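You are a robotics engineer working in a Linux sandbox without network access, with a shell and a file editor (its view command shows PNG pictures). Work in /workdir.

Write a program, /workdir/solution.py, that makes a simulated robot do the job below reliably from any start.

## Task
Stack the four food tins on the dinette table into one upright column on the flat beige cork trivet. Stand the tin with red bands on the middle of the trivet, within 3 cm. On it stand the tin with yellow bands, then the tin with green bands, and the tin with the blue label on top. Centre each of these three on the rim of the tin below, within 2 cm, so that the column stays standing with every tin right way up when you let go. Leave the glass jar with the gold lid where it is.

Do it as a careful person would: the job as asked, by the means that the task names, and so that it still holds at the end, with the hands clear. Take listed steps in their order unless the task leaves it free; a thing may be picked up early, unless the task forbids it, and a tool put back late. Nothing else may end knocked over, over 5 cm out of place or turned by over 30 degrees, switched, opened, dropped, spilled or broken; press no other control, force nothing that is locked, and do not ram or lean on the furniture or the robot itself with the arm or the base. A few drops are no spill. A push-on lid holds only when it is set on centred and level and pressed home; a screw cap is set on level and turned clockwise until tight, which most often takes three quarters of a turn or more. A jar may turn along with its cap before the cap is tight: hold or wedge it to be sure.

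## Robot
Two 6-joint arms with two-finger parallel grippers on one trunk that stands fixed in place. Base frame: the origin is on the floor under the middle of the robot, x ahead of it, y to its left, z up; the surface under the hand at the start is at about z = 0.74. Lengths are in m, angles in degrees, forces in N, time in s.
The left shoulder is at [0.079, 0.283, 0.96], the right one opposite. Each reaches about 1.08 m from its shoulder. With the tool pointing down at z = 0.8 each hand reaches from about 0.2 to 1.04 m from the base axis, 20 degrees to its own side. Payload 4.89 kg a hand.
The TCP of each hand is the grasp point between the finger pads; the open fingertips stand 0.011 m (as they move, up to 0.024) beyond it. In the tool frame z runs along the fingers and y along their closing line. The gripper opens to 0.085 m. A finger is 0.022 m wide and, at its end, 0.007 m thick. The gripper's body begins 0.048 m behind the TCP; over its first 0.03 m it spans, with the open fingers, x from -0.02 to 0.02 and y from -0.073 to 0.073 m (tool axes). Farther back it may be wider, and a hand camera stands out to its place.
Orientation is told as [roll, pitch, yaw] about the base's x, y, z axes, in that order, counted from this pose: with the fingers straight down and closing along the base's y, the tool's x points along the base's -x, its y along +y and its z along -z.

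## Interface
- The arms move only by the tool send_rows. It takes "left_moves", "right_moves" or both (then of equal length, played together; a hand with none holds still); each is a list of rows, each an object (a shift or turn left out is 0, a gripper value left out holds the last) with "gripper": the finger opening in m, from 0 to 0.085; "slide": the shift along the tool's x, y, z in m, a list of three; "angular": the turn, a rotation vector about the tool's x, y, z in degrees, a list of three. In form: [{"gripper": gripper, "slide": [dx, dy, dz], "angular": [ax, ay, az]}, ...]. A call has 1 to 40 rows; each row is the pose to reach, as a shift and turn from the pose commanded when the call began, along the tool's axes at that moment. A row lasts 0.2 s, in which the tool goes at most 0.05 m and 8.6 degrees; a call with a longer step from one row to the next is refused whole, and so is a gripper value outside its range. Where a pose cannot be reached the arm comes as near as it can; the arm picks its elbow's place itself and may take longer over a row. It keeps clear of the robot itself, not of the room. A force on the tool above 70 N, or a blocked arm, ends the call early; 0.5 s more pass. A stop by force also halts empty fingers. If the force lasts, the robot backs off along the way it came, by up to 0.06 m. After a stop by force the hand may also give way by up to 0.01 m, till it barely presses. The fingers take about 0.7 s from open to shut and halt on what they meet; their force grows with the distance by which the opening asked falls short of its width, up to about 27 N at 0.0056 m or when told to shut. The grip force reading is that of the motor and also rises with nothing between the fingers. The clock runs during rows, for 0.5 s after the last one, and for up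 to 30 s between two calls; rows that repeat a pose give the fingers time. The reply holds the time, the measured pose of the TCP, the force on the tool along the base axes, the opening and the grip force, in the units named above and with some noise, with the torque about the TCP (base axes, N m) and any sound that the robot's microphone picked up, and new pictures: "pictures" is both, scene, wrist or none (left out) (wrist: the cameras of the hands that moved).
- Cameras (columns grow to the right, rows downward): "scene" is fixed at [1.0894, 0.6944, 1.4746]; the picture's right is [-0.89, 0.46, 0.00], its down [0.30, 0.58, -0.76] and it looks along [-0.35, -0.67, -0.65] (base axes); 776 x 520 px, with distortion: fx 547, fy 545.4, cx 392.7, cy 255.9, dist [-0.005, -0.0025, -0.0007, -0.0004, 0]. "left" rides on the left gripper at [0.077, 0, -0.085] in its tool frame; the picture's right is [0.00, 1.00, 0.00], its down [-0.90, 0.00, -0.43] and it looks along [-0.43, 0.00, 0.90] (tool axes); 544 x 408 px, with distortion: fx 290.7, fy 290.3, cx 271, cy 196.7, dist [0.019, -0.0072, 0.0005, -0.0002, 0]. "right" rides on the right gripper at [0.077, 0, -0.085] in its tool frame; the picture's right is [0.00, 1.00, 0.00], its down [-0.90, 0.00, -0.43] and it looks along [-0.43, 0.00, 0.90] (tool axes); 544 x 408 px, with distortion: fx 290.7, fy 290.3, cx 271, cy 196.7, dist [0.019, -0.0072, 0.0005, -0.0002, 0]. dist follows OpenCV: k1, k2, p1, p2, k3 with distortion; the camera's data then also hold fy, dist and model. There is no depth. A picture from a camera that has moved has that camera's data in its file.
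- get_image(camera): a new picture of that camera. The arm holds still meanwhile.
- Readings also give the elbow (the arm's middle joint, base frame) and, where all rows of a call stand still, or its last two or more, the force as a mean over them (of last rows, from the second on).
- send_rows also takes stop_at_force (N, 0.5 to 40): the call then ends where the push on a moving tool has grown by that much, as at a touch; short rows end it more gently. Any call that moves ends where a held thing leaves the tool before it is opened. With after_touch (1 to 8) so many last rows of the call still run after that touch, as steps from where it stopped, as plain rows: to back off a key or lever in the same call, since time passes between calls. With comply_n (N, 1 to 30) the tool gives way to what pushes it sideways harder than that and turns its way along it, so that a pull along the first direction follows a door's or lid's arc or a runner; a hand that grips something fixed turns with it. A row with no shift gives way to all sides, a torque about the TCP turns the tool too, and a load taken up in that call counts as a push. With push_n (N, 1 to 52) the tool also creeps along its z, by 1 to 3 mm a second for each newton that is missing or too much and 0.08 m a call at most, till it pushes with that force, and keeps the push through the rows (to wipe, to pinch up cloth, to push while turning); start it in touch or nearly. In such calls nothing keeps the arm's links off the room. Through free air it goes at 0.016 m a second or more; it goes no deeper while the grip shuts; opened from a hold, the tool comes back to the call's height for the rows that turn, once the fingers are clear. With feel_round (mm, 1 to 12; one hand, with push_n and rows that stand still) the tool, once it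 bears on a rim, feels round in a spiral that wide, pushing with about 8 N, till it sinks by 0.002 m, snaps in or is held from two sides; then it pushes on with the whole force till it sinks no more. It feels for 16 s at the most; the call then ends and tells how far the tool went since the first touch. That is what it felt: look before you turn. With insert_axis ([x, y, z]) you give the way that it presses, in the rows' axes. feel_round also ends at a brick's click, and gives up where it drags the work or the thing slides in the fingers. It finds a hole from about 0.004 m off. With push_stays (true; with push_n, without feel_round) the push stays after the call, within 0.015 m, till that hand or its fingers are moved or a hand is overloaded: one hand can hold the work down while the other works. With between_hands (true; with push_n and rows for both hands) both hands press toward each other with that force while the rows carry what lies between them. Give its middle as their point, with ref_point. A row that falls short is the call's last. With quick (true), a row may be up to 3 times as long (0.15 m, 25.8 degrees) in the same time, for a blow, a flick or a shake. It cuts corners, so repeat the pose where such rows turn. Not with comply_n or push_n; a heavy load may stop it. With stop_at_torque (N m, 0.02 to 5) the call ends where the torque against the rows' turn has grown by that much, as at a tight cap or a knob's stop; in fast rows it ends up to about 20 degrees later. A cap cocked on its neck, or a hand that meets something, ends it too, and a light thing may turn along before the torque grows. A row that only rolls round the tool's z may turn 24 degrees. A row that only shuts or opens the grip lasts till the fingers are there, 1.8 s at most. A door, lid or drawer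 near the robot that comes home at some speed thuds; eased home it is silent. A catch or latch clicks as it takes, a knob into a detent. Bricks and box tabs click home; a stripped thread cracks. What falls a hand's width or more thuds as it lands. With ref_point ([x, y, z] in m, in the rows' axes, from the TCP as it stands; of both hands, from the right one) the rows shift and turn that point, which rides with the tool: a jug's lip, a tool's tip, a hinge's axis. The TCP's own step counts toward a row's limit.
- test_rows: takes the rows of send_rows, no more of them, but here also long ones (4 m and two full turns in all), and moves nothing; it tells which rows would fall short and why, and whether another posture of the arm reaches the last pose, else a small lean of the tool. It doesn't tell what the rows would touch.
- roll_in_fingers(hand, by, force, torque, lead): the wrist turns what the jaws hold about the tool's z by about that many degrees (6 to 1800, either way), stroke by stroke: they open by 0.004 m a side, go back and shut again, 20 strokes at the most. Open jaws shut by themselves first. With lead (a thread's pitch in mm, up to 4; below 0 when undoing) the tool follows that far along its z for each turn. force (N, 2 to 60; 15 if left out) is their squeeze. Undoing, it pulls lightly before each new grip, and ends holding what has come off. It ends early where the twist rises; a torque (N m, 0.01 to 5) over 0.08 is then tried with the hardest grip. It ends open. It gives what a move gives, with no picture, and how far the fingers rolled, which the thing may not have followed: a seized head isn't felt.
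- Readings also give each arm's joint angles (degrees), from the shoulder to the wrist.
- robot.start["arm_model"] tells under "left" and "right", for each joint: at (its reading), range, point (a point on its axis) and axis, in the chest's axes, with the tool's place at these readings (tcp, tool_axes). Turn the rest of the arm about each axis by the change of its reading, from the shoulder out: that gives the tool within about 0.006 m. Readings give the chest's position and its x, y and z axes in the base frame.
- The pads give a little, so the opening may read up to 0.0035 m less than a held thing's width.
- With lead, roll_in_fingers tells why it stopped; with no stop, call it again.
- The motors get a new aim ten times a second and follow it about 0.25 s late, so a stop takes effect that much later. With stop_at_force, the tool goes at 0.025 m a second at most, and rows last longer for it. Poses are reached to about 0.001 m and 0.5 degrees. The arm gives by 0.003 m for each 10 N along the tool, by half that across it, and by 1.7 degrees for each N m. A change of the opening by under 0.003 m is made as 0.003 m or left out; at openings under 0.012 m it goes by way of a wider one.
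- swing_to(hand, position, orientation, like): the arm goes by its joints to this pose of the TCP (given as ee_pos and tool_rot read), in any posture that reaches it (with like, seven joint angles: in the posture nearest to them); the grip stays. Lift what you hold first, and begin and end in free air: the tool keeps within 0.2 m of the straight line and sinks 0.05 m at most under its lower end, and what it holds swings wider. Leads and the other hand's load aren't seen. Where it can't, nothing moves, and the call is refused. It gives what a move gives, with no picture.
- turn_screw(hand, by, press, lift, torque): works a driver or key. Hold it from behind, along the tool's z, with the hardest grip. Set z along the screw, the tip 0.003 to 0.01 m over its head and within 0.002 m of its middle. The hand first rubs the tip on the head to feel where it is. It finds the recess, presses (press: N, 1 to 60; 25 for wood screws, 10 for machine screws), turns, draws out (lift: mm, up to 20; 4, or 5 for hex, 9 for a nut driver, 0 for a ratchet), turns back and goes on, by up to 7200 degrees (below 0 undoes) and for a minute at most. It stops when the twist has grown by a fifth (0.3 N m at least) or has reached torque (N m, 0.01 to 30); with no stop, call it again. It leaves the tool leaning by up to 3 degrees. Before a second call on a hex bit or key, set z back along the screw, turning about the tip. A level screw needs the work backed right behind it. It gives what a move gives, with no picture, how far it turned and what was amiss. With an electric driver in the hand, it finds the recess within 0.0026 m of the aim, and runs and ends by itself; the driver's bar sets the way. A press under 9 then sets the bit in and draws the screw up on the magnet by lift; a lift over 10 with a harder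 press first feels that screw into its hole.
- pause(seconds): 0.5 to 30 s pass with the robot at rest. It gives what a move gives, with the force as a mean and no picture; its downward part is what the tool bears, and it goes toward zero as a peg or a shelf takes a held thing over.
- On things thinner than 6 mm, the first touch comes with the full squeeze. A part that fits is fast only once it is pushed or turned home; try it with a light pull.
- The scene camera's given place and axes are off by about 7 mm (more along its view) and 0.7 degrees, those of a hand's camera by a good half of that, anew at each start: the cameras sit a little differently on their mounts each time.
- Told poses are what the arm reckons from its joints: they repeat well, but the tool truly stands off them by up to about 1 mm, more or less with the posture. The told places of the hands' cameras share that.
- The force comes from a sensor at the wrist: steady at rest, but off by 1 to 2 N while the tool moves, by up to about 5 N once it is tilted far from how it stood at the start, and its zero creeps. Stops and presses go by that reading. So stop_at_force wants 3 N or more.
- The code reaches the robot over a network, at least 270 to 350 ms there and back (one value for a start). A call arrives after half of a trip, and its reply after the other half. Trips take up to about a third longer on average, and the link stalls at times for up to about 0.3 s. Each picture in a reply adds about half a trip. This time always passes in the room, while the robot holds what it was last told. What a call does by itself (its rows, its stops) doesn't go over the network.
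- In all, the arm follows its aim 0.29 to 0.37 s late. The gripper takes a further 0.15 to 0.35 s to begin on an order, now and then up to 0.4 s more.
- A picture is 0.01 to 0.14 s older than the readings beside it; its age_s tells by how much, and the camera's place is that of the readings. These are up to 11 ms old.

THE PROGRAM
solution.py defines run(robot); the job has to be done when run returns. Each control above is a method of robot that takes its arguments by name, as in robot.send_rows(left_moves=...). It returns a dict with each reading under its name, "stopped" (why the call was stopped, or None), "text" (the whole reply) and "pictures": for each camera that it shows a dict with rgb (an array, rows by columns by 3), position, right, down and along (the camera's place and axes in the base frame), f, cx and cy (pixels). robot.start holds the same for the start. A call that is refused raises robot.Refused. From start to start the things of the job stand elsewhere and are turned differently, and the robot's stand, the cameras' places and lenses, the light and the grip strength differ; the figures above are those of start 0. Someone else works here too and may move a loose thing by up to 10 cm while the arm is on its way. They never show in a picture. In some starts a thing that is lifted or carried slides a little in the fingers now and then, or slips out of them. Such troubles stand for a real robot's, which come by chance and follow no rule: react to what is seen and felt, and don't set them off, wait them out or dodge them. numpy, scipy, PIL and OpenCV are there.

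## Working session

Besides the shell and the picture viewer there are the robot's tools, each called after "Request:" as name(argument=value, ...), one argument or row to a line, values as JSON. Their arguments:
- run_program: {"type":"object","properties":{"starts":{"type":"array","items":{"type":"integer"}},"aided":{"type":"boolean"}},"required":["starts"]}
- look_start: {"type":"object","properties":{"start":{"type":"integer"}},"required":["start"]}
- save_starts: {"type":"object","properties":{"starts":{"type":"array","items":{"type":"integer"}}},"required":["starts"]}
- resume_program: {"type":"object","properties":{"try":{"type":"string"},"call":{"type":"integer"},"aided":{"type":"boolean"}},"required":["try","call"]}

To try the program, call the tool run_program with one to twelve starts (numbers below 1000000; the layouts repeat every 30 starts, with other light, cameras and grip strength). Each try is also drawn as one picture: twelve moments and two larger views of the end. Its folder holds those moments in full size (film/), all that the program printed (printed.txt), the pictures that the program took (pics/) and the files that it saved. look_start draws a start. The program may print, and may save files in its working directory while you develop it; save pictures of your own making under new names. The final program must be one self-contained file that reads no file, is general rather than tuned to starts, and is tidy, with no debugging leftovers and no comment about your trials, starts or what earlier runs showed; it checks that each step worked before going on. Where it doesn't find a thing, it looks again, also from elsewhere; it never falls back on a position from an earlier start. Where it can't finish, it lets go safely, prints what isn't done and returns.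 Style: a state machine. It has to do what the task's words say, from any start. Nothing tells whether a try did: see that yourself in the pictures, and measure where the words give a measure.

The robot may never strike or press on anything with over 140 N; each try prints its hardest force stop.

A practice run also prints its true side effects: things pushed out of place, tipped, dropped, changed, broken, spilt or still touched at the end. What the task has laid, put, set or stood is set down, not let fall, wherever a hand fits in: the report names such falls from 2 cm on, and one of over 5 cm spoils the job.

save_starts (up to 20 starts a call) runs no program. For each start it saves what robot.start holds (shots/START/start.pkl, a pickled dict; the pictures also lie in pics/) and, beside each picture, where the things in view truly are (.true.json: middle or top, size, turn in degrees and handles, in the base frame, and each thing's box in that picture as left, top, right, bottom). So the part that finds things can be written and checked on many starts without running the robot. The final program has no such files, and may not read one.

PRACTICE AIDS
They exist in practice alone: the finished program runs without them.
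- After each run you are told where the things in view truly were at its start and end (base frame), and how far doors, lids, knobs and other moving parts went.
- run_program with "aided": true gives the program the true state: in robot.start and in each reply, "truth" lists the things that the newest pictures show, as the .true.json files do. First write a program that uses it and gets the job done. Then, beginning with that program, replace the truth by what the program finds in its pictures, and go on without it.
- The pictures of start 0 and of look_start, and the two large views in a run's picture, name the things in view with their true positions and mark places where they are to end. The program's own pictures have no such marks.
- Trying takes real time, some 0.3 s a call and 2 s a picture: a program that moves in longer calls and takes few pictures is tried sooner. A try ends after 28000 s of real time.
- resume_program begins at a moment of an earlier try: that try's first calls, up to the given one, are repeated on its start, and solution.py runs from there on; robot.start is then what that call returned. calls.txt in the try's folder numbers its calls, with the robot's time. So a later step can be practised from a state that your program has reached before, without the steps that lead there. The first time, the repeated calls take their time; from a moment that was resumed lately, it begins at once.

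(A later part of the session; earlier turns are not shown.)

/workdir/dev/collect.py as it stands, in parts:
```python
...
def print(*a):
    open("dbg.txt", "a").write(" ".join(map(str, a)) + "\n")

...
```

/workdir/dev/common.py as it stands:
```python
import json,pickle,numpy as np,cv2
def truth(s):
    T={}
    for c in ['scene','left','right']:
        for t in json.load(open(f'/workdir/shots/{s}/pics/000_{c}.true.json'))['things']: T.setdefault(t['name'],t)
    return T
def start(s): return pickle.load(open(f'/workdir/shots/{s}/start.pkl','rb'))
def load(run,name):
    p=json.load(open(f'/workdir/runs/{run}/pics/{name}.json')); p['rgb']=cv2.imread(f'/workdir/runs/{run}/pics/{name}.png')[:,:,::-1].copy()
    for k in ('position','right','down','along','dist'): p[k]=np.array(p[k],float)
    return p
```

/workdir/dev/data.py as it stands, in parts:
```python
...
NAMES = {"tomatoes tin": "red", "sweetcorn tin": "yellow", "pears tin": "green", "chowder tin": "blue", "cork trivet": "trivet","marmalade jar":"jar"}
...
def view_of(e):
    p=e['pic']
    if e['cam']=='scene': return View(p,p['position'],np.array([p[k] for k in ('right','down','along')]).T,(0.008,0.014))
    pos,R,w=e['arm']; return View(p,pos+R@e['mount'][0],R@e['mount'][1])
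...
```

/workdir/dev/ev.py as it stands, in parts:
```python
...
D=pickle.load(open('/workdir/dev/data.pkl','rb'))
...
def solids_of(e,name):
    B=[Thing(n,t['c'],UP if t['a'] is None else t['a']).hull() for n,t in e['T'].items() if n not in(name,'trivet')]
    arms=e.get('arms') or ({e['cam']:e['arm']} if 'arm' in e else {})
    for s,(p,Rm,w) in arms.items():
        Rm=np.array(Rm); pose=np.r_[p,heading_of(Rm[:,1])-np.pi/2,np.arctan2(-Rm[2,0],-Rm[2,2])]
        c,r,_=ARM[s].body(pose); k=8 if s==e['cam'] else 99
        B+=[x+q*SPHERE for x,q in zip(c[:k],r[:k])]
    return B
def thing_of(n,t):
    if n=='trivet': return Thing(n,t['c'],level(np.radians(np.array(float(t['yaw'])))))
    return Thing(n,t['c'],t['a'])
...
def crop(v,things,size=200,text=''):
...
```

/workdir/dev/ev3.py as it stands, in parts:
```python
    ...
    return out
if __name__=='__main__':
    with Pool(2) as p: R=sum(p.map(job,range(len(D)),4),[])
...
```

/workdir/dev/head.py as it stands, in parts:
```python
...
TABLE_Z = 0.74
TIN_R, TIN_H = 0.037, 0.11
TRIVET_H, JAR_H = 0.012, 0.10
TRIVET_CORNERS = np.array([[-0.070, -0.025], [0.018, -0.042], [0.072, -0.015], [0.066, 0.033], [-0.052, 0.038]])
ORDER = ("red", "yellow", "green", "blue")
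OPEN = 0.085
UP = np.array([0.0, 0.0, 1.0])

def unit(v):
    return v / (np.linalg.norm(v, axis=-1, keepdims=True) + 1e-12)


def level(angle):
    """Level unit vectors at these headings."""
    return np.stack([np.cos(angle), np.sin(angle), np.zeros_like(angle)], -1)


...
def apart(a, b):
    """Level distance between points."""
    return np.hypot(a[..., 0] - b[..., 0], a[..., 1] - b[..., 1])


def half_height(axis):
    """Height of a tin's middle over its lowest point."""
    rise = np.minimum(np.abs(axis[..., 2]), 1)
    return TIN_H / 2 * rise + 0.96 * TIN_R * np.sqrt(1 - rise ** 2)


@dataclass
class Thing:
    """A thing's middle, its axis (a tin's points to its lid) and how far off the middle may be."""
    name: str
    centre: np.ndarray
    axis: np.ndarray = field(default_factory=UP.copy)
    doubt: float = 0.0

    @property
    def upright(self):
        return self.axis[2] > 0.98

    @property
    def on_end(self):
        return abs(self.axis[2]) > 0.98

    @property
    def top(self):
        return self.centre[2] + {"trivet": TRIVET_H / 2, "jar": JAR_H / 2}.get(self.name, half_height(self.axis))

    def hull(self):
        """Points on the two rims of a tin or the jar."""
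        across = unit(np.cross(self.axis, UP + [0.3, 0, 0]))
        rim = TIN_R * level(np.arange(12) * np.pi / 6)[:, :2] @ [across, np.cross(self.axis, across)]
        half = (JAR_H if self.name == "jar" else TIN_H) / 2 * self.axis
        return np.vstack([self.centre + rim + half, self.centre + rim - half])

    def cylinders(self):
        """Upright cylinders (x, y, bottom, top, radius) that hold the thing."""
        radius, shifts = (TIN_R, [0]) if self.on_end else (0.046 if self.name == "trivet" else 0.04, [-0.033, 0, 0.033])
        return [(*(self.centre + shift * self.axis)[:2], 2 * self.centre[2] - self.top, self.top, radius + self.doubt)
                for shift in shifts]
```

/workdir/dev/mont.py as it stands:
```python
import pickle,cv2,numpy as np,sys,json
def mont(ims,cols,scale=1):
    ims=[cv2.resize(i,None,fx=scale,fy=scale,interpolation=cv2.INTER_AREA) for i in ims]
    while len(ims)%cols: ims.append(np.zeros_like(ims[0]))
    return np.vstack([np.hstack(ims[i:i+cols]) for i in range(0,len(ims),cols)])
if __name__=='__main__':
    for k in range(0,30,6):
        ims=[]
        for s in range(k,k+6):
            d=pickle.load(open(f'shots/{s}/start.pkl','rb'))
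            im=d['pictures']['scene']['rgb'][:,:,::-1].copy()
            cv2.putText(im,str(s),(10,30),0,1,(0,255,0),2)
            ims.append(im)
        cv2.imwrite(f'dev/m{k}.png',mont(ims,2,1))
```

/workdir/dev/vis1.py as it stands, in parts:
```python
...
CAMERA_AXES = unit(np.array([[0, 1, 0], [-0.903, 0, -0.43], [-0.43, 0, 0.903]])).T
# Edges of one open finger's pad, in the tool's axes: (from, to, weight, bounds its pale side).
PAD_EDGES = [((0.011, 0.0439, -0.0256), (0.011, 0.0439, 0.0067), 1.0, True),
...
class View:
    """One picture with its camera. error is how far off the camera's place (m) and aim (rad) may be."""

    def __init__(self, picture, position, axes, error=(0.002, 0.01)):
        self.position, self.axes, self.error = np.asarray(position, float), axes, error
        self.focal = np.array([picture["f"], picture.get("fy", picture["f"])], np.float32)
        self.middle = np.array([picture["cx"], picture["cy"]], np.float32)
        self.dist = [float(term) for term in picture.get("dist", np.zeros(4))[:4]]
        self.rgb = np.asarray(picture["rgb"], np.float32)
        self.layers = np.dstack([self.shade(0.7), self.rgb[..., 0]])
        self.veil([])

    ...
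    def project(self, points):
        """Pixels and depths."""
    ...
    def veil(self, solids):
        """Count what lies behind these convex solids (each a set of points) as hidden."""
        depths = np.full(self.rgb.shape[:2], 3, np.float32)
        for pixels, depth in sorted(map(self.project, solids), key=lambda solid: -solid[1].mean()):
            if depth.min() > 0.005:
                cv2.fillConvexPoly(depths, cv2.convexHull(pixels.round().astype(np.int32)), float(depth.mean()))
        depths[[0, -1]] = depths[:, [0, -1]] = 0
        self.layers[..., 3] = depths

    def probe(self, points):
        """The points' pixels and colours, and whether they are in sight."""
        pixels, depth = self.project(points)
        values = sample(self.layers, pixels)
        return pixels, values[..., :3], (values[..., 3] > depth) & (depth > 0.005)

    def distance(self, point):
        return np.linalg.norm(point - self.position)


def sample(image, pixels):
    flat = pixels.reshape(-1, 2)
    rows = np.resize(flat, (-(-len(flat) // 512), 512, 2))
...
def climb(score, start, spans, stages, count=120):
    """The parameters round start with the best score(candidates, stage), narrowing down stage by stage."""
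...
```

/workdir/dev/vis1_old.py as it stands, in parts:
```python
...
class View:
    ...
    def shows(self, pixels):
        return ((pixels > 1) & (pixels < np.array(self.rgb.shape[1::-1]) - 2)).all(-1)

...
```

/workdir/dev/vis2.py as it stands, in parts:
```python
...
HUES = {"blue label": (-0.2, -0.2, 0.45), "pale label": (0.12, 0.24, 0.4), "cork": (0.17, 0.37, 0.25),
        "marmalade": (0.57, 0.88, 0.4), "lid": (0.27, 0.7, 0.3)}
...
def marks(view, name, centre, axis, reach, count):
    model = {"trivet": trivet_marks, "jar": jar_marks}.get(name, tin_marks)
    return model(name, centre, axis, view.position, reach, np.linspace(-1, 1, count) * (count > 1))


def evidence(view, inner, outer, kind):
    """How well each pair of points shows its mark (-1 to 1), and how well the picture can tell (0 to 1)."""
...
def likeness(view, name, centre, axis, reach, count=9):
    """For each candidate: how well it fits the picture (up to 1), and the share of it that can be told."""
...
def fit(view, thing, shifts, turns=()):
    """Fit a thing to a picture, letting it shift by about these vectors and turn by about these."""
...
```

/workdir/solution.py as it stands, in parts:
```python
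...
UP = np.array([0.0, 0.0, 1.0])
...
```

```bash
cd /workdir/dev && cat > ev4.py <<'EOF'
from ev import *
from multiprocessing import Pool
import sys,time
def job(i):
    e=D[i]; n=e['held']
    if e['cam']=='scene' or not n: return []
    p,Rm,w=e['arm']; Rm=np.array(Rm); t=e['T'][n]
    if np.linalg.norm(t['c']-p)>.08 or w<.06 or w>.08: return []
    v=view_of(e); v.veil(solids_of(dict(e,T={}),n)); rng=np.random.default_rng(i); out=[]
    a=UP if t['a'] is None else t['a']
    for k in range(3):
        g=Thing(n,t['c']+Rm@(rng.normal(0,.008,3)*[1,0,1]*(k>0)),Rotation.from_rotvec(Rm[:,1]*rng.normal(0,.15)*(k>0)).apply(a))
        t0=time.time(); s=fit(v,g,[.008*Rm[:,0],.008*Rm[:,2],.001*Rm[:,1]],[.15*Rm[:,1]])
        out.append((i,k,t['a'] is not None,*(Rm.T@(s.thing.centre-t['c'])*1e3),np.degrees(np.cross(a,s.thing.axis)@Rm[:,1]),s.score,s.told,np.degrees(np.arccos(-a@Rm[:,2])),time.time()-t0,*s.thing.centre,*s.thing.axis))
    return out
if __name__=='__main__':
    with Pool(2) as p: R=np.array(sum(p.map(job,range(len(D)),4),[]))
    np.set_printoptions(precision=2,suppress=True,linewidth=200)
    for k in(0,1):
        a=R[(R[:,2]>0)&((R[:,1]>0)==k)]; print(len(a),'x y z pivot score told slant dt'); print(np.percentile(a[:,3:11],[0,3,10,50,90,97,100],axis=0))
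    bad=R[np.argsort(-np.abs(R[:,3:6]).max(1)-.5*np.abs(R[:,6])*R[:,2])][:12]; ims=[]
    for r in bad:
        e=D[int(r[0])]; v=view_of(e); im=v.rgb[:,:,::-1].astype(np.uint8).copy()
        for a,b,kind,w in marks(v,e['held'],r[11:14][None],r[14:17][None],0.0,15):
            if np.max(w)>0 and kind not in HUES:
                for q in v.project(a[0])[0]: cv2.circle(im,tuple(int(x) for x in q),2,(255,0,255),-1)
        cv2.putText(im,f'{r[1:10].round(1)}',(2,16),0,.5,(0,255,0),2); ims.append(im)
    cv2.imwrite('a.png',mont(ims,4,.7))
EOF
export OMP_NUM_THREADS=1 OPENBLAS_NUM_THREADS=1; time python3 ev4.py
```

```text
120 x y z pivot score told slant dt
[[ -5.78  -2.08  -8.73 -13.66   0.26   0.29   9.8    0.06]
 [ -1.83  -1.4   -6.53  -3.87   0.32   0.47  10.     0.06]
 [ -0.46  -0.76  -4.64  -2.03   0.61   0.87  19.79   0.06]
 [  1.02  -0.06  -2.18  -0.5    0.85   0.98  38.     0.07]
 [  2.03   0.65  -0.34   0.85   0.91   1.    55.9    0.09]
 [  3.59   1.02   4.29   7.53   0.93   1.    56.1    0.1 ]
 [ 12.68   1.19  10.68  16.13   0.94   1.    56.3    0.14]]
240 x y z pivot score told slant dt
[[ -6.4   -1.93 -11.41 -14.58   0.17   0.21   9.8    0.06]
 [ -2.3   -1.37  -7.98  -4.48   0.3    0.4   10.     0.06]
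 [ -0.59  -0.7   -5.03  -2.5    0.59   0.84  19.79   0.06]
 [  1.04  -0.1   -2.58  -0.77   0.84   0.98  38.     0.07]
 [  2.26   0.76  -0.61   0.81   0.91   1.    55.9    0.09]
 [  3.24   1.08   2.     5.39   0.93   1.    56.1    0.13]
 [ 11.99   1.97  15.14  25.12   0.94   1.    56.3    0.17]]
real	0m15.927s
user	0m26.390s
sys	0m0.860s
```

View /workdir/dev/a.png

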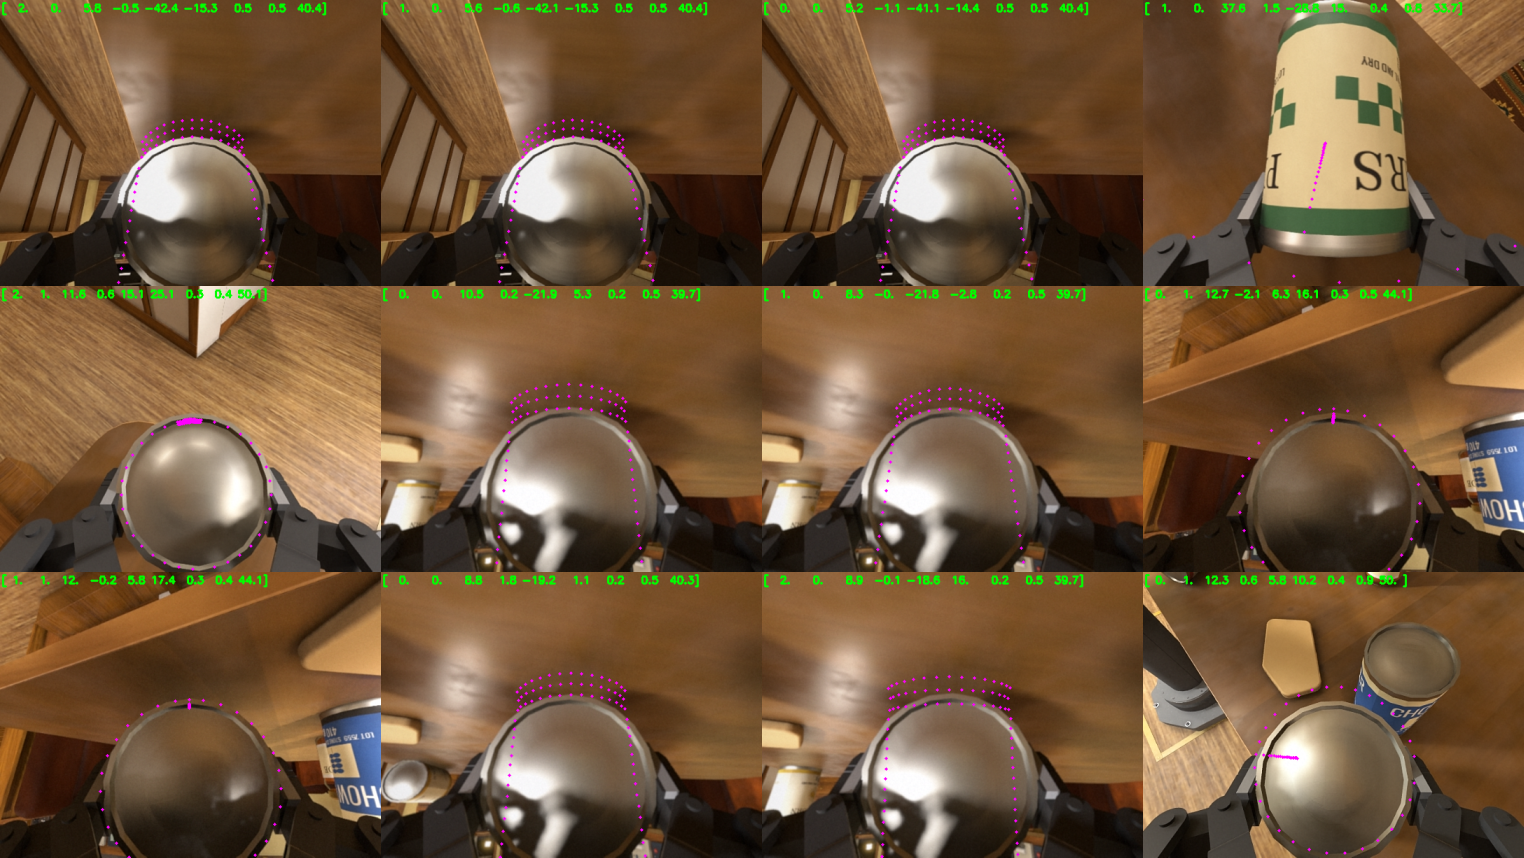

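```bash
cd /workdir/runs && for d in 00[56]*; do if grep -q "left the tool" $d/dbg.txt; then echo "== $d"; grep -B3 -A3 "left the tool" $d/dbg.txt | cut -c1-220; fi; done; cd ../dev; python3 - <<'EOF'
from common import *
P=np.array([truth(s)['cork trivet']['centre'][:2] for s in range(30) if 'cork trivet' in truth(s)]); print(P.round(2).tolist())
EOF
```

```text
== 006_start22
211.1 down right stop=None w=0.085 F=[-0.6, 0.0, -0.6] None
213.3 grip right stop=None w=0.0734 F=[-0.4, -0.9, -0.5] None
215.5 lift right stop=None w=0.0734 F=[-0.8, -0.2, -5.0] (1, array([0.009, 0.   , 0.024]))
218.0 go right stop=stopped in row 6 (right hand): the held thing left the tool; the comma w=0.0389 F=[0.3, -0.3, -1.2] (0, array([-0.01 , -0.048,  0.146]))
END stopped
221.4 end left stop=None w=0.0853 F=[-0.6, 0.4, -0.9] None
225.7 end right stop=None w=0.0853 F=[-0.3, -0.1, -1.0] None
== 006_start26
18.1 down left stop=None w=0.0851 F=[-0.6, -3.4, -2.8] None
20.4 grip left stop=None w=0.0716 F=[-1.0, -3.4, -2.8] None
22.6 lift left stop=None w=0.0716 F=[-0.8, -3.1, -7.4] (0, array([-0.028,  0.   ,  0.025]))
26.7 go left stop=stopped in row 12 (left hand): the held thing left the tool; the comma w=0.0056 F=[-4.8, -2.0, 7.8] (0, array([-0.061, -0.002,  0.051]))
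END stopped
31.2 end left stop=None w=0.0851 F=[-0.9, -1.3, -0.9] None
34.8 end right stop=None w=0.0851 F=[-1.0, 1.0, 0.2] None
== 006_start39
129.1 down left stop=None w=0.0852 F=[1.2, 1.7, -1.1] None
131.3 grip left stop=None w=0.074 F=[0.7, 1.9, 2.2] None
133.3 lift left stop=None w=0.074 F=[0.6, 1.3, -6.1] (90, array([0.021, 0.001, 0.028]))
139.6 go left stop=stopped in row 24 (left hand): the held thing left the tool; the comma w=0.0127 F=[0.2, -0.7, 1.8] (0, array([ 0.07 , -0.002,  0.043]))
END stopped
143.9 end left stop=None w=0.0852 F=[0.4, -0.5, 1.6] None
147.3 end right stop=None w=0.0852 F=[-1.0, 1.0, 1.3] None
[[0.88, 0.31], [0.89, 0.0], [0.73, -0.01], [0.8, -0.02], [0.81, -0.15], [0.63, -0.0], [0.66, 0.05], [0.54, 0.03], [0.6, 0.0], [0.72, -0.23], [0.58, 0.09], [0.57, -0.1], [0.84, 0.01], [0.72, -0.11], [0.69, -0.04], [0.67, -0.14], [0.95, 0.05], [0.72, -0.02], [0.76, -0.12], [0.64, -0.08], [0.7, -0.14], [0.76, -0.18], [0.63, -0.14], [0.62, -0.15], [0.67, -0.04], [0.85, -0.16], [0.78, -0.02], [0.61, 0.1], [0.98, -0.08], [0.77, 0.18]]grep: 005_start6/dbg.txt: No such file or directory
```

```bash
cd /workdir/dev && python3 - <<'EOF'
s=open('vis1.py').read()
s=s.replace('''    def __init__(self, picture, position, axes, error=(0.002, 0.01)):
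        self.position, self.axes, self.error = np.asarray(position, float), axes, error
''','''    def __init__(self, picture, position, axes, error=HAND_CAMERA_ERROR, clutter=()):
        self.position, self.axes, self.error, self.clutter = np.asarray(position, float), axes, error, list(clutter)
''').replace('"""One picture with its camera. error is how far off the camera\'s place (m) and aim (rad) may be."""','"""One picture with its camera. clutter holds the parts of the robot that may be in it."""')
s=s.replace('''# Edges of one''','''# How far off a camera's place (m) and aim (rad) may be.
HAND_CAMERA_ERROR, SCENE_CAMERA_ERROR = (0.002, 0.01), (0.008, 0.014)
# Edges of one''')
s=s.replace('sorted(map(self.project, solids)','sorted(map(self.project, self.clutter + solids)').replace('behind these convex solids','behind the robot or these convex solids')
s=s.replace('''        return np.linalg.norm(point - self.position)
''','''        return np.linalg.norm(point - self.position)

    def doubt(self, point):
        return self.error[0] + self.error[1] * self.distance(point)
''')
open('vis1.py','w').write(s)
s=open('vis2.py').read()
a=s.index('@dataclass\nclass Sighting')
s=s[:a]+'''@dataclass
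class Sighting:
    thing: Thing
    score: float
    told: float
    pixel: float

    @property
    def margin(self):
        """By how much the score passes the least that counts as having seen the thing."""
        return max(self.score - {"trivet": 0.6, "jar": 0.33}.get(self.thing.name, 0.37), -0.2)

    @property
    def weight(self):
        return self.told * min(np.sqrt(0.001 / self.pixel), 1.5)


def fit(view, thing, shifts, turns=()):
    """Fit a thing to a picture, letting it shift by about these vectors and turn by about these."""
    shifts, turns = np.reshape(shifts, (-1, 3)), np.reshape(turns, (-1, 3))
    pixel, free = view.distance(thing.centre) / view.focal[0], len(shifts) + len(turns)

    def place(trials):
        turn = Rotation.from_rotvec(trials[:, len(shifts):] @ turns)
        return thing.centre + trials[:, :len(shifts)] @ shifts, turn.apply(thing.axis)

    def score(trials, reach):
        return likeness(view, thing.name, *place(trials), reach)[0] - 0.003 * (trials ** 2).sum(1)

    stages = np.geomspace(0.004, np.clip(1.3 * pixel, 0.001, 0.004), 2 + free)
    centre, axis = place(climb(score, np.zeros(free), np.ones(free), stages, 60 * free)[None])
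    reach = np.clip(2 * pixel, 0.0017, 0.004)
    (own,), (told,) = likeness(view, thing.name, centre, axis, reach)
    if thing.name in ORDER:
        own -= 2 * (max(likeness(view, rival, centre, axis, reach)[0][0] for rival in ORDER) - own)
    doubt = view.doubt(centre[0]) / np.sqrt(max(told, 0.05))
    return Sighting(Thing(thing.name, centre[0], axis[0], doubt), own, told, pixel)


def sweep(view, name, spots, axes, count):
    """The best few candidates, well apart, among all these spots with all these axes."""
    spots = spots[view.probe(spots[:, None] + 0.05 * SPHERE[::5])[2].any(1)] if len(spots) else spots
    if not len(spots):
        return []
    centre, axis = np.repeat(spots, len(axes), 0), np.tile(axes, (len(spots), 1))
    shown, told = evidence(view, *next(marks(view, name, centre, axis, 0.004, 1))[:3])
    keep = np.argsort(-(told * shown + 0.2 * (1 - told))[:, 0])[:20000]
    for columns, quota in ((2, 1500), (5, 300)):
        keep = keep[np.argsort(-likeness(view, name, centre[keep], axis[keep], 0.004, columns)[0])[:quota]]
    found = []
    while len(keep) and len(found) < count:
        found.append(Thing(name, centre[keep[0]], axis[keep[0]]))
        keep = keep[apart(centre[keep], centre[keep[0]]) > 0.025]
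    return found


def grid(middle, half, step):
    """Level points round a middle."""
    x, y = np.meshgrid(*[np.arange(-half, half + step / 2, step)] * 2)
    return middle + np.stack([x.ravel(), y.ravel(), np.zeros(x.size)], 1)


def sight(view, thing):
    """What a picture shows of a thing at or near its supposed place; None if that is out of sight."""
    if likeness(view, thing.name, thing.centre[None], thing.axis[None], 0.004)[1][0] < 0.3:
        return None
    span = np.clip(0.6 * np.hypot(thing.doubt, view.doubt(thing.centre)), 0.003, 0.008)
    shifts, turns = span * np.eye(3)[:2], [] if thing.on_end else [0.08 * UP]
    here = fit(view, thing, shifts, turns)
    if here.margin < 0.25:
        axes = Rotation.from_rotvec(np.outer([0] if thing.on_end else [-0.3, 0, 0.3], UP)).apply(thing.axis)
        for other in sweep(view, thing.name, grid(thing.centre, 0.036, 0.004), axes, 1):
            there = fit(view, other, 0.003 * np.eye(3)[:2], turns)
            here = there if there.score > here.score + 0.06 and there.told > 0.3 else here
    return here


def sight_held(view, tin, tcp, axes):
    """What a hand's camera shows of the tin between its fingers, which may have slid or swung."""
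    shifts, turns = [0.007 * axes[:, 0], 0.001 * axes[:, 1], 0.007 * axes[:, 2]], [0.1 * axes[:, 1]]
    found = fit(view, tin, shifts, turns)
    if found.score < 0.65:
        swing, along, across = np.reshape(np.meshgrid(
            np.radians(np.arange(-60, 61, 6)), np.arange(-0.06, 0.04, 0.004), np.arange(-0.02, 0.021, 0.005)), (3, -1, 1))
        axis = Rotation.from_rotvec(swing * axes[:, 1]).apply(tin.axis)
        centre = tcp + along * axis + across * np.cross(axis, axes[:, 1])
        best = np.prod(likeness(view, tin.name, centre, axis, 0.004, 3), 0).argmax()
        other = fit(view, Thing(tin.name, centre[best], axis[best]), shifts, turns)
        found = other if other.score > found.score + 0.05 else found
    return found


class Table:
    """What is known of the things on the table."""

    def __init__(self):
        self.things = {}
        self.fresh = {}        # how well the newest pictures placed each thing
        self.tumbled = set()   # tins that may lie or stand either way round
        self.visited = []      # places where things have stood, which therefore are table

    def others(self, name):
        return [thing for thing in self.things.values() if thing.name != name]

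    def missing(self):
        return [name for name in NAMES if name not in self.things]

    def beyond(self, points):
        """How far points lie outside the part of the table that is known."""
        walls = ConvexHull(np.array(self.visited)[:, :2], qhull_options="QJ").equations
        return (points[..., :2] @ walls[:, :2].T + walls[:, 2]).max(-1)

    def resting_places(self, name, step):
        """Points on which a thing could rest: on the table, and for a tin also on other things."""
        places = grid(np.array([0.75, 0, TABLE_Z]), 0.6, step)
        places = places[(places[:, 0] > 0.27) & (places[:, 0] < 1.25)]
        for other in self.others(name) if name in ORDER else []:
            if other.name == "trivet":
                corners = (TRIVET_CORNERS @ [other.axis, np.cross(UP, other.axis)] + other.centre)[:, :2]
                walls = ConvexHull(corners).equations
                places[(places[:, :2] @ walls[:, :2].T + walls[:, 2]).max(1) < 0, 2] = other.top
            elif other.on_end:
                places = np.vstack([places, grid(np.r_[other.centre[:2], other.top], 0.032, step)])
        return places

    def candidates(self, view, name, fallen):
        """The likeliest places of a thing in one picture, standing or else fallen."""
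        ring = level(np.radians(np.arange(0.0, 360, 12)))
        if name == "trivet":
            postures = [] if fallen else [(ring, TRIVET_H / 2, 0.008)]
        elif name == "jar":
            postures = [] if fallen else [(UP[None], JAR_H / 2, 0.004)]
        else:
            postures = [(ring, half_height(ring[0]), 0.007), (-UP[None], TIN_H / 2, 0.004)] if fallen else [
                (UP[None], TIN_H / 2, 0.004)]
        return [thing for axes, half, step in postures
                for thing in sweep(view, name, self.resting_places(name, step) + half * UP, axes, 2)]

    @staticmethod
    def weigh(thing, views):
        """How much all pictures together speak for a thing being here, and what each shows."""
        sightings = [seen for seen in (sight(view, thing) for view in views) if seen]
        return sum(seen.weight * seen.margin for seen in sightings), sightings

    def search(self, name, views, fallen):
        found = [fit(view, thing, 0.004 * np.eye(3)[:2], [] if thing.on_end else [0.1 * UP])
                 for view in views for thing in self.candidates(view, name, fallen)]
        found.sort(key=lambda seen: -seen.weight * (seen.margin + 0.05))
        return [self.weigh(seen.thing, views) for seen in found[:4] if seen.margin > 0]

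    def locate(self, name, views):
        """Check a thing against new pictures: keep it, follow it to a new place, or lose it."""
        for view in views:
            view.veil([other.hull() for other in self.others(name) if other.name != "trivet"])
        known, self.fresh[name] = self.things.get(name), np.inf
        support, sightings = self.weigh(known, views) if known else (0, [])
        if known and not sightings:
            return
        if support < 0.1:
            options = self.search(name, views, False)
            if name in self.tumbled or max([support] + [option[0] for option in options]) < 0.15:
                options += self.search(name, views, True)
            best = max(options, key=lambda option: option[0], default=(0, []))
            if best[0] > max(support, 0) + 0.06:
                known, (support, sightings) = None, best
            elif not known or support < -0.1:
                self.things.pop(name, None)
                return
        clear = [seen for seen in sightings if seen.margin > 0]
        if clear:
            new = min(clear, key=lambda seen: seen.thing.doubt).thing
            self.fresh[name] = new.doubt
            if not known or new.doubt < 1.3 * known.doubt or apart(new.centre, known.centre) > 2 * new.doubt:
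                self.things[name] = new
            if name in ORDER and not known and not new.upright:
                self.tumbled.add(name)
            if name in self.tumbled and new.doubt < CLOSE:
                self.examine(name, min(views, key=lambda view: view.doubt(new.centre)))

    def examine(self, name, view):
        """Tell from near by which end of a tumbled tin is its top, by the widths of its bands."""
        tin = self.things[name]
        ways = [Thing(name, tin.centre, sign * tin.axis) for sign in (1, -1)]
        fits = [fit(view, way, np.diag([0.003, 0.003, 0.002]), [] if tin.on_end else [0.05 * UP]) for way in ways]
        if fits[1].score + 0.02 * fits[1].thing.axis[2] > fits[0].score + 0.005:
            tin.axis = -tin.axis
'''
open('vis2.py','w').write(s)
s=open('head.py').read()
s=s.replace('OPEN = 0.085\n','NAMES = (*ORDER, "jar", "trivet")\nOPEN = 0.085\nCLOSE = 0.006  # the doubt about a thing\'s place after a look from near by\n')
s=s.replace('''

def level(angle)''','''

SPHERE = unit(np.array([way for way in itertools.product((-1.0, 0.0, 1.0), repeat=3) if any(way)]))


def level(angle)''')
s=s.replace('''    def hull(self)''','''    @property
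    def bottom(self):
        return 2 * self.centre[2] - self.top

    def hull(self)''').replace("2 * self.centre[2] - self.top, self.top, radius + self.doubt)","self.bottom, self.top, radius + self.doubt / 2)")
open('head.py','w').write(s)
EOF
cat > ev5.py <<'EOF'
from ev import *
from multiprocessing import Pool
import sys,time,collections
G=collections.defaultdict(list)
for e in D: G[e['id'].rsplit('_',1)[0] if '_start' in e['id'] else e['id'].split('/')[0]].append(e)
def views_of(es):
    V=[]
    for e in es:
        v=view_of(e); v.clutter=solids_of(dict(e,T={}),None); V.append(v)
    return V
def job(k):
    es=G[k]; V=views_of(es); T=Table(); t0=time.time()
    for _ in range(2):
        for n in NAMES: T.locate(n,V)
    out=[]
    for n in NAMES:
        t=es[0]['T'].get(n); f=T.things.get(n)
        if t is None: out.append(f'{n}:?{f is not None}'); continue
        if f is None:
            th=thing_of(n,t); [v.veil(solids_of(es[0],n)[:5]) for v in V]; out.append(f"{n}:MISS({[(round(s.score,2),round(s.told,2)) for s in T.weigh(th,V)[1]]})"); continue
        d=np.linalg.norm(f.centre-t['c']); dot=f.axis@thing_of(n,t).axis
        out.append(f'{n}:{d*1e3:.0f}/{f.doubt*1e3:.0f}'+(' BAD' if d>2*f.doubt or dot<.9 else ''))
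    return f'{k} {time.time()-t0:.0f}s '+' '.join(out)
if __name__=='__main__':
    with Pool(2) as p:
        for l in p.imap(job,[k for k in G if k[0]=='s']): print(l)
EOF
sed -i '/^SPHERE=/d' ev.py
export OMP_NUM_THREADS=1 OPENBLAS_NUM_THREADS=1; time python3 ev5.py | sed 's/np.float64//g'
```

```text
s0 13s tomatoes tin:?True sweetcorn tin:?True pears tin:?True chowder tin:?True cork trivet:?True marmalade jar:?True
s1 15s tomatoes tin:?True sweetcorn tin:?True pears tin:?True chowder tin:?True cork trivet:?True marmalade jar:?True
s2 15s tomatoes tin:?True sweetcorn tin:?True pears tin:?True chowder tin:?True cork trivet:?True marmalade jar:?True
s3 13s tomatoes tin:?True sweetcorn tin:?True pears tin:?True chowder tin:?True cork trivet:?True marmalade jar:?True
s4 38s tomatoes tin:?True sweetcorn tin:?True pears tin:?True chowder tin:?True cork trivet:?True marmalade jar:?True
s5 22s tomatoes tin:?True sweetcorn tin:?True pears tin:?True chowder tin:?True cork trivet:?True marmalade jar:?True
s6 14s tomatoes tin:?True sweetcorn tin:?True pears tin:?True chowder tin:?True cork trivet:?True marmalade jar:?True
s7 13s tomatoes tin:?True sweetcorn tin:?True pears tin:?True chowder tin:?True cork trivet:?True marmalade jar:?True
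s8 17s tomatoes tin:?True sweetcorn tin:?True pears tin:?True chowder tin:?True cork trivet:?True marmalade jar:?True
s9 12s tomatoes tin:?True sweetcorn tin:?True pears tin:?True chowder tin:?True cork trivet:?True marmalade jar:?True
s10 14s tomatoes tin:?True sweetcorn tin:?True pears tin:?True chowder tin:?True cork trivet:?True marmalade jar:?True
s11 13s tomatoes tin:?True sweetcorn tin:?True pears tin:?True chowder tin:?True cork trivet:?True marmalade jar:?True
s12 13s tomatoes tin:?True sweetcorn tin:?True pears tin:?True chowder tin:?True cork trivet:?True marmalade jar:?True
s13 12s tomatoes tin:?True sweetcorn tin:?True pears tin:?True chowder tin:?True cork trivet:?True marmalade jar:?True
s14 14s tomatoes tin:?True sweetcorn tin:?True pears tin:?True chowder tin:?True cork trivet:?True marmalade jar:?True
s15 18s tomatoes tin:?True sweetcorn tin:?True pears tin:?True chowder tin:?True cork trivet:?True marmalade jar:?True
s16 13s tomatoes tin:?True sweetcorn tin:?True pears tin:?True chowder tin:?True cork trivet:?True marmalade jar:?True
s17 15s tomatoes tin:?True sweetcorn tin:?True pears tin:?True chowder tin:?True cork trivet:?True marmalade jar:?True
s18 13s tomatoes tin:?True sweetcorn tin:?True pears tin:?True chowder tin:?True cork trivet:?True marmalade jar:?True
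s19 14s tomatoes tin:?True sweetcorn tin:?True pears tin:?True chowder tin:?True cork trivet:?True marmalade jar:?True
s20 14s tomatoes tin:?True sweetcorn tin:?True pears tin:?True chowder tin:?True cork trivet:?True marmalade jar:?True
s21 14s tomatoes tin:?True sweetcorn tin:?True pears tin:?True chowder tin:?True cork trivet:?True marmalade jar:?True
s22 13s tomatoes tin:?True sweetcorn tin:?True pears tin:?True chowder tin:?True cork trivet:?True marmalade jar:?True
s23 15s tomatoes tin:?True sweetcorn tin:?True pears tin:?True chowder tin:?True cork trivet:?True marmalade jar:?True
s24 32s tomatoes tin:?True sweetcorn tin:?True pears tin:?True chowder tin:?True cork trivet:?True marmalade jar:?True
s25 14s tomatoes tin:?True sweetcorn tin:?True pears tin:?True chowder tin:?True cork trivet:?True marmalade jar:?True
s26 14s tomatoes tin:?True sweetcorn tin:?True pears tin:?True chowder tin:?True cork trivet:?True marmalade jar:?True
s27 14s tomatoes tin:?True sweetcorn tin:?True pears tin:?True chowder tin:?True cork trivet:?True marmalade jar:?True
s28 14s tomatoes tin:?True sweetcorn tin:?True pears tin:?True chowder tin:?True cork trivet:?True marmalade jar:?True
s29 13s tomatoes tin:?True sweetcorn tin:?True pears tin:?True chowder tin:?True cork trivet:?True marmalade jar:?True
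s30 14s tomatoes tin:?True sweetcorn tin:?True pears tin:?True chowder tin:?True cork trivet:?True marmalade jar:?True
s31 14s tomatoes tin:?True sweetcorn tin:?True pears tin:?True chowder tin:?True cork trivet:?True marmalade jar:?True
s32 14s tomatoes tin:?True sweetcorn tin:?True pears tin:?True chowder tin:?True cork trivet:?True marmalade jar:?True
s33 13s tomatoes tin:?True sweetcorn tin:?True pears tin:?True chowder tin:?True cork trivet:?True marmalade jar:?True
s34 13s tomatoes tin:?True sweetcorn tin:?True pears tin:?True chowder tin:?True cork trivet:?True marmalade jar:?True
s35 14s tomatoes tin:?True sweetcorn tin:?True pears tin:?True chowder tin:?True cork trivet:?True marmalade jar:?True
s36 12s tomatoes tin:?True sweetcorn tin:?True pears tin:?True chowder tin:?True cork trivet:?True marmalade jar:?True
s37 14s tomatoes tin:?True sweetcorn tin:?True pears tin:?True chowder tin:?True cork trivet:?True marmalade jar:?True
s38 13s tomatoes tin:?True sweetcorn tin:?True pears tin:?True chowder tin:?True cork trivet:?True marmalade jar:?True
s39 12s tomatoes tin:?True sweetcorn tin:?True pears tin:?True chowder tin:?True cork trivet:?True marmalade jar:?True
real	5m6.058s
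user	9m22.087s
sys	0m12.550s
```

```bash
cd /workdir/dev && sed -i 's/NAMES/LONG/g' data.py && export OMP_NUM_THREADS=1 OPENBLAS_NUM_THREADS=1; time python3 ev5.py | sed 's/np.float64//g'
```

```text
s0 13s red:1/7 yellow:4/9 green:1/9 blue:1/10 jar:?True trivet:4/7
s1 14s red:3/7 yellow:2/8 green:6/9 blue:8/9 jar:?True trivet:5/10
s2 13s red:2/7 yellow:2/7 green:3/8 blue:15/22 jar:?True trivet:5/7
s3 11s red:2/7 yellow:8/8 green:3/7 blue:9/9 jar:?True trivet:4/8
s4 26s red:5/7 yellow:5/14 green:2/7 blue:7/9 jar:?True trivet:6/8
s5 13s red:4/6 yellow:3/8 green:4/7 blue:8/11 jar:4/9 trivet:7/8
s6 18s red:4/23 yellow:2/7 green:2/7 blue:3/8 jar:2/7 trivet:5/7
s7 12s red:2/7 yellow:3/8 green:1/7 blue:3/20 jar:2/7 trivet:2/7
s8 13s red:4/7 yellow:6/8 green:1/7 blue:5/10 jar:2/8 trivet:0/7
s9 13s red:4/8 yellow:3/8 green:5/7 blue:1/8 jar:?True trivet:1/8
s10 17s red:4/7 yellow:3/7 green:2/7 blue:10/20 jar:4/8 trivet:4/7
s11 13s red:4/7 yellow:3/7 green:2/8 blue:11/21 jar:?True trivet:4/7
s12 22s red:1/6 yellow:4/10 green:MISS([((0.31), (0.95)), ((0.35), (0.82))]) blue:1/9 jar:?True trivet:4/11
s13 13s red:1/7 yellow:3/8 green:1/7 blue:1/10 jar:1/9 trivet:4/8
s14 14s red:6/8 yellow:4/7 green:2/8 blue:8/10 jar:?True trivet:4/7
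s15 12s red:1/8 yellow:3/7 green:4/7 blue:5/8 jar:4/8 trivet:7/7
s16 13s red:4/8 yellow:7/9 green:5/8 blue:7/13 jar:?True trivet:9/9
s17 29s red:3/7 yellow:3/7 green:5/9 blue:8/12 jar:5/7 trivet:0/7
s18 15s red:2/7 yellow:4/8 green:1/7 blue:2/12 jar:?True trivet:7/8
s19 16s red:3/7 yellow:3/7 green:4/7 blue:8/14 jar:?True trivet:7/7
s20 13s red:0/7 yellow:2/8 green:2/7 blue:6/22 jar:?True trivet:4/8
s21 13s red:1/8 yellow:3/8 green:2/8 blue:4/10 jar:?True trivet:2/8
s22 12s red:1/7 yellow:0/7 green:3/21 blue:4/13 jar:5/7 trivet:2/7
s23 29s red:4/11 yellow:4/8 green:5/8 blue:6/14 jar:2/7 trivet:7/7
s24 11s red:2/7 yellow:3/9 green:4/11 blue:5/10 jar:?True trivet:4/7
s25 13s red:3/7 yellow:2/7 green:0/7 blue:6/8 jar:?True trivet:2/9
s26 12s red:1/6 yellow:2/8 green:3/7 blue:20/22 jar:22/23 trivet:4/8
s27 13s red:1/7 yellow:2/8 green:2/7 blue:3/10 jar:?True trivet:3/7
s28 13s red:4/7 yellow:2/8 green:5/7 blue:9/8 jar:?True trivet:6/9
s29 12s red:3/7 yellow:4/8 green:1/7 blue:10/20 jar:?True trivet:6/8
s30 35s red:1/9 yellow:1/9 green:MISS([((0.15), (0.92)), ((0.58), (0.39)), ((0.54), (0.89))]) blue:MISS([((0.24), (0.88))]) jar:?True trivet:2/8
s31 14s red:2/7 yellow:1/8 green:3/8 blue:4/9 jar:?True trivet:11/11
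s32 12s red:1/7 yellow:1/7 green:4/13 blue:2/20 jar:?True trivet:9/9
s33 13s red:2/7 yellow:1/9 green:2/7 blue:3/11 jar:3/8 trivet:8/8
s34 17s red:1/8 yellow:23/20 green:1/7 blue:4/9 jar:?True trivet:5/8
s35 14s red:2/8 yellow:1/8 green:7/7 blue:6/9 jar:?True trivet:6/7
s36 13s red:1/7 yellow:1/7 green:1/7 blue:3/11 jar:1/9 trivet:4/8
s37 14s red:3/7 yellow:2/9 green:2/7 blue:4/11 jar:2/7 trivet:1/6
s38 13s red:4/7 yellow:6/8 green:2/7 blue:3/13 jar:2/8 trivet:1/7
s39 13s red:2/7 yellow:2/8 green:1/8 blue:2/8 jar:23/23 trivet:3/8
real	5m8.831s
user	9m39.101s
sys	0m10.464s
```

```bash
cd /workdir/dev && cat > t7.py <<'EOF'
from ev5 import *
ims=[]
for k,n in [('s12','green'),('s30','green'),('s30','blue'),('s4','yellow'),('s23','red'),('s17','blue')]:
    es=G[k]; V=views_of(es); th=thing_of(n,es[0]['T'][n])
    for v in V:
        v.veil(solids_of(es[0],n)[:5]); s=sight(v,th)
        if s is None: continue
        g=s.thing; rv=[round(float(likeness(v,r,g.centre[None],g.axis[None],.004)[0][0]),2) for r in ORDER]
        print(k,n,round(s.score,2),rv,[(kind[:6],round(float((lambda a:(a[0]*a[1]).sum()/(a[1].sum()+1e-6))(evidence(v,a,b,kind))),2)) for a,b,kind,w in marks(v,n,g.centre[None],g.axis[None],.004,9)])
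        ims.append(crop(v,[g],260,f'{k} {n} {s.score:.2f} {s.told:.2f}'))
cv2.imwrite('a.png',mont(ims,5))
EOF
python3 t7.py | sed "s/[(),']//g"
```

```text
s12 green 0.31 [0.26 0.46 0.43 -0.0] [green 0.31 bright 0.51 green 0.13 green 0.06 bright 0.62 green -0.15 pale l 0.55 pale l 0.49 pale l 0.63 edge 0.77 edge 0.6 edge 0.92 edge 0.47 edge 0.79 edge 0.81]
s12 green 0.35 [0.31 0.36 0.37 0.17] [green -0.07 bright 0.65 green 0.2 green -0.02 bright 0.29 green -0.17 pale l 0.91 pale l 0.88 pale l 0.85 edge 0.98 edge 0.72 edge 0.33 edge 0.68 edge 0.7 edge 0.96]
s30 green 0.15 [0.28 0.42 0.32 -0.0] [green 0.0 bright 0.36 green -0.24 green -0.13 bright 0.58 green 0.21 pale l 0.69 pale l 0.63 pale l 0.82 edge 0.7 edge 0.84 edge 0.85 edge 0.34 edge 0.9 edge 0.77]
s30 green 0.58 [0.26 0.29 0.58 0.13] [green 0.0 bright 0.0 green 0.0 green 0.66 bright 0.89 green 0.55 pale l 0.9 pale l 0.65 pale l 0.91 edge 0.0 edge 1.0 edge 0.0 edge 0.76 edge 0.0 edge 0.0]
s30 green 0.54 [0.29 0.37 0.57 0.15] [green 0.52 bright 0.85 green 0.57 green 0.11 bright 0.59 green -0.14 pale l 0.84 pale l 0.78 pale l 0.82 edge 0.99 edge 0.86 edge 0.56 edge 0.51 edge 0.56 edge 0.95]
s30 blue 0.24 [0.27 0.35 0.21 0.32] [blue 0.12 bright 0.57 bright -0.59 blue 0.48 bright 0.07 blue 0.8 blue 0.51 blue l 0.31 blue l 0.07 blue l -0.31 edge 0.88 edge 0.7 edge 0.79 edge 0.26 edge 0.91 edge 0.86]
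s4 yellow 0.44 [0.33 0.45 0.28 0.03] [yellow 0.11 bright 0.2 yellow 0.38 yellow 0.13 bright 0.29 yellow -0.2 pale l 0.8 pale l 0.84 pale l 0.76 edge 0.95 edge 0.75 edge 0.71 edge 0.64 edge 0.99 edge 0.9]
s4 yellow 0.52 [0.26 0.52 0.32 0.26] [yellow 0.81 bright 0.72 yellow 0.36 yellow 0.55 bright 0.6 yellow -0.24 pale l 0.93 pale l 0.93 pale l 0.9 edge 0.0 edge 1.0 edge 0.61 edge 0.55 edge 0.85 edge 0.0]
s23 red 0.6 [0.6 0.37 0.29 0.01] [red 0.38 bright 0.59 red 0.59 red 0.4 bright 0.71 red 0.01 pale l 0.87 pale l 0.83 pale l 0.86 edge 0.79 edge 0.85 edge 0.95 edge 0.51 edge 1.0 edge 0.75]
s23 red 0.65 [0.65 0.25 0.22 0.02] [red 0.85 bright 0.94 red 0.82 red 0.7 bright 0.9 red 0.32 pale l 0.85 pale l 0.85 pale l 0.8 edge 0.0 edge 0.89 edge 0.99 edge 0.41 edge 0.0 edge 0.0]
s17 blue 0.35 [0.29 0.35 0.25 0.37] [blue 0.18 bright 0.48 bright -0.47 blue 0.42 bright 0.16 blue 0.76 blue 0.48 blue l 0.17 blue l 0.27 blue l -0.12 edge 0.93 edge 0.8 edge 0.62 edge 0.23 edge 0.96 edge 0.91]
s17 blue 0.69 [0.01 0.02 0.01 0.69] [blue 0.69 bright 0.75 bright 0.9 blue 0.85 bright 0.59 blue 0.99 blue 0.0 blue l 0.59 blue l 0.56 blue l 0.74 edge 1.0 edge 0.0 edge 0.91 edge 0.65 edge 0.0 edge 0.68]
```

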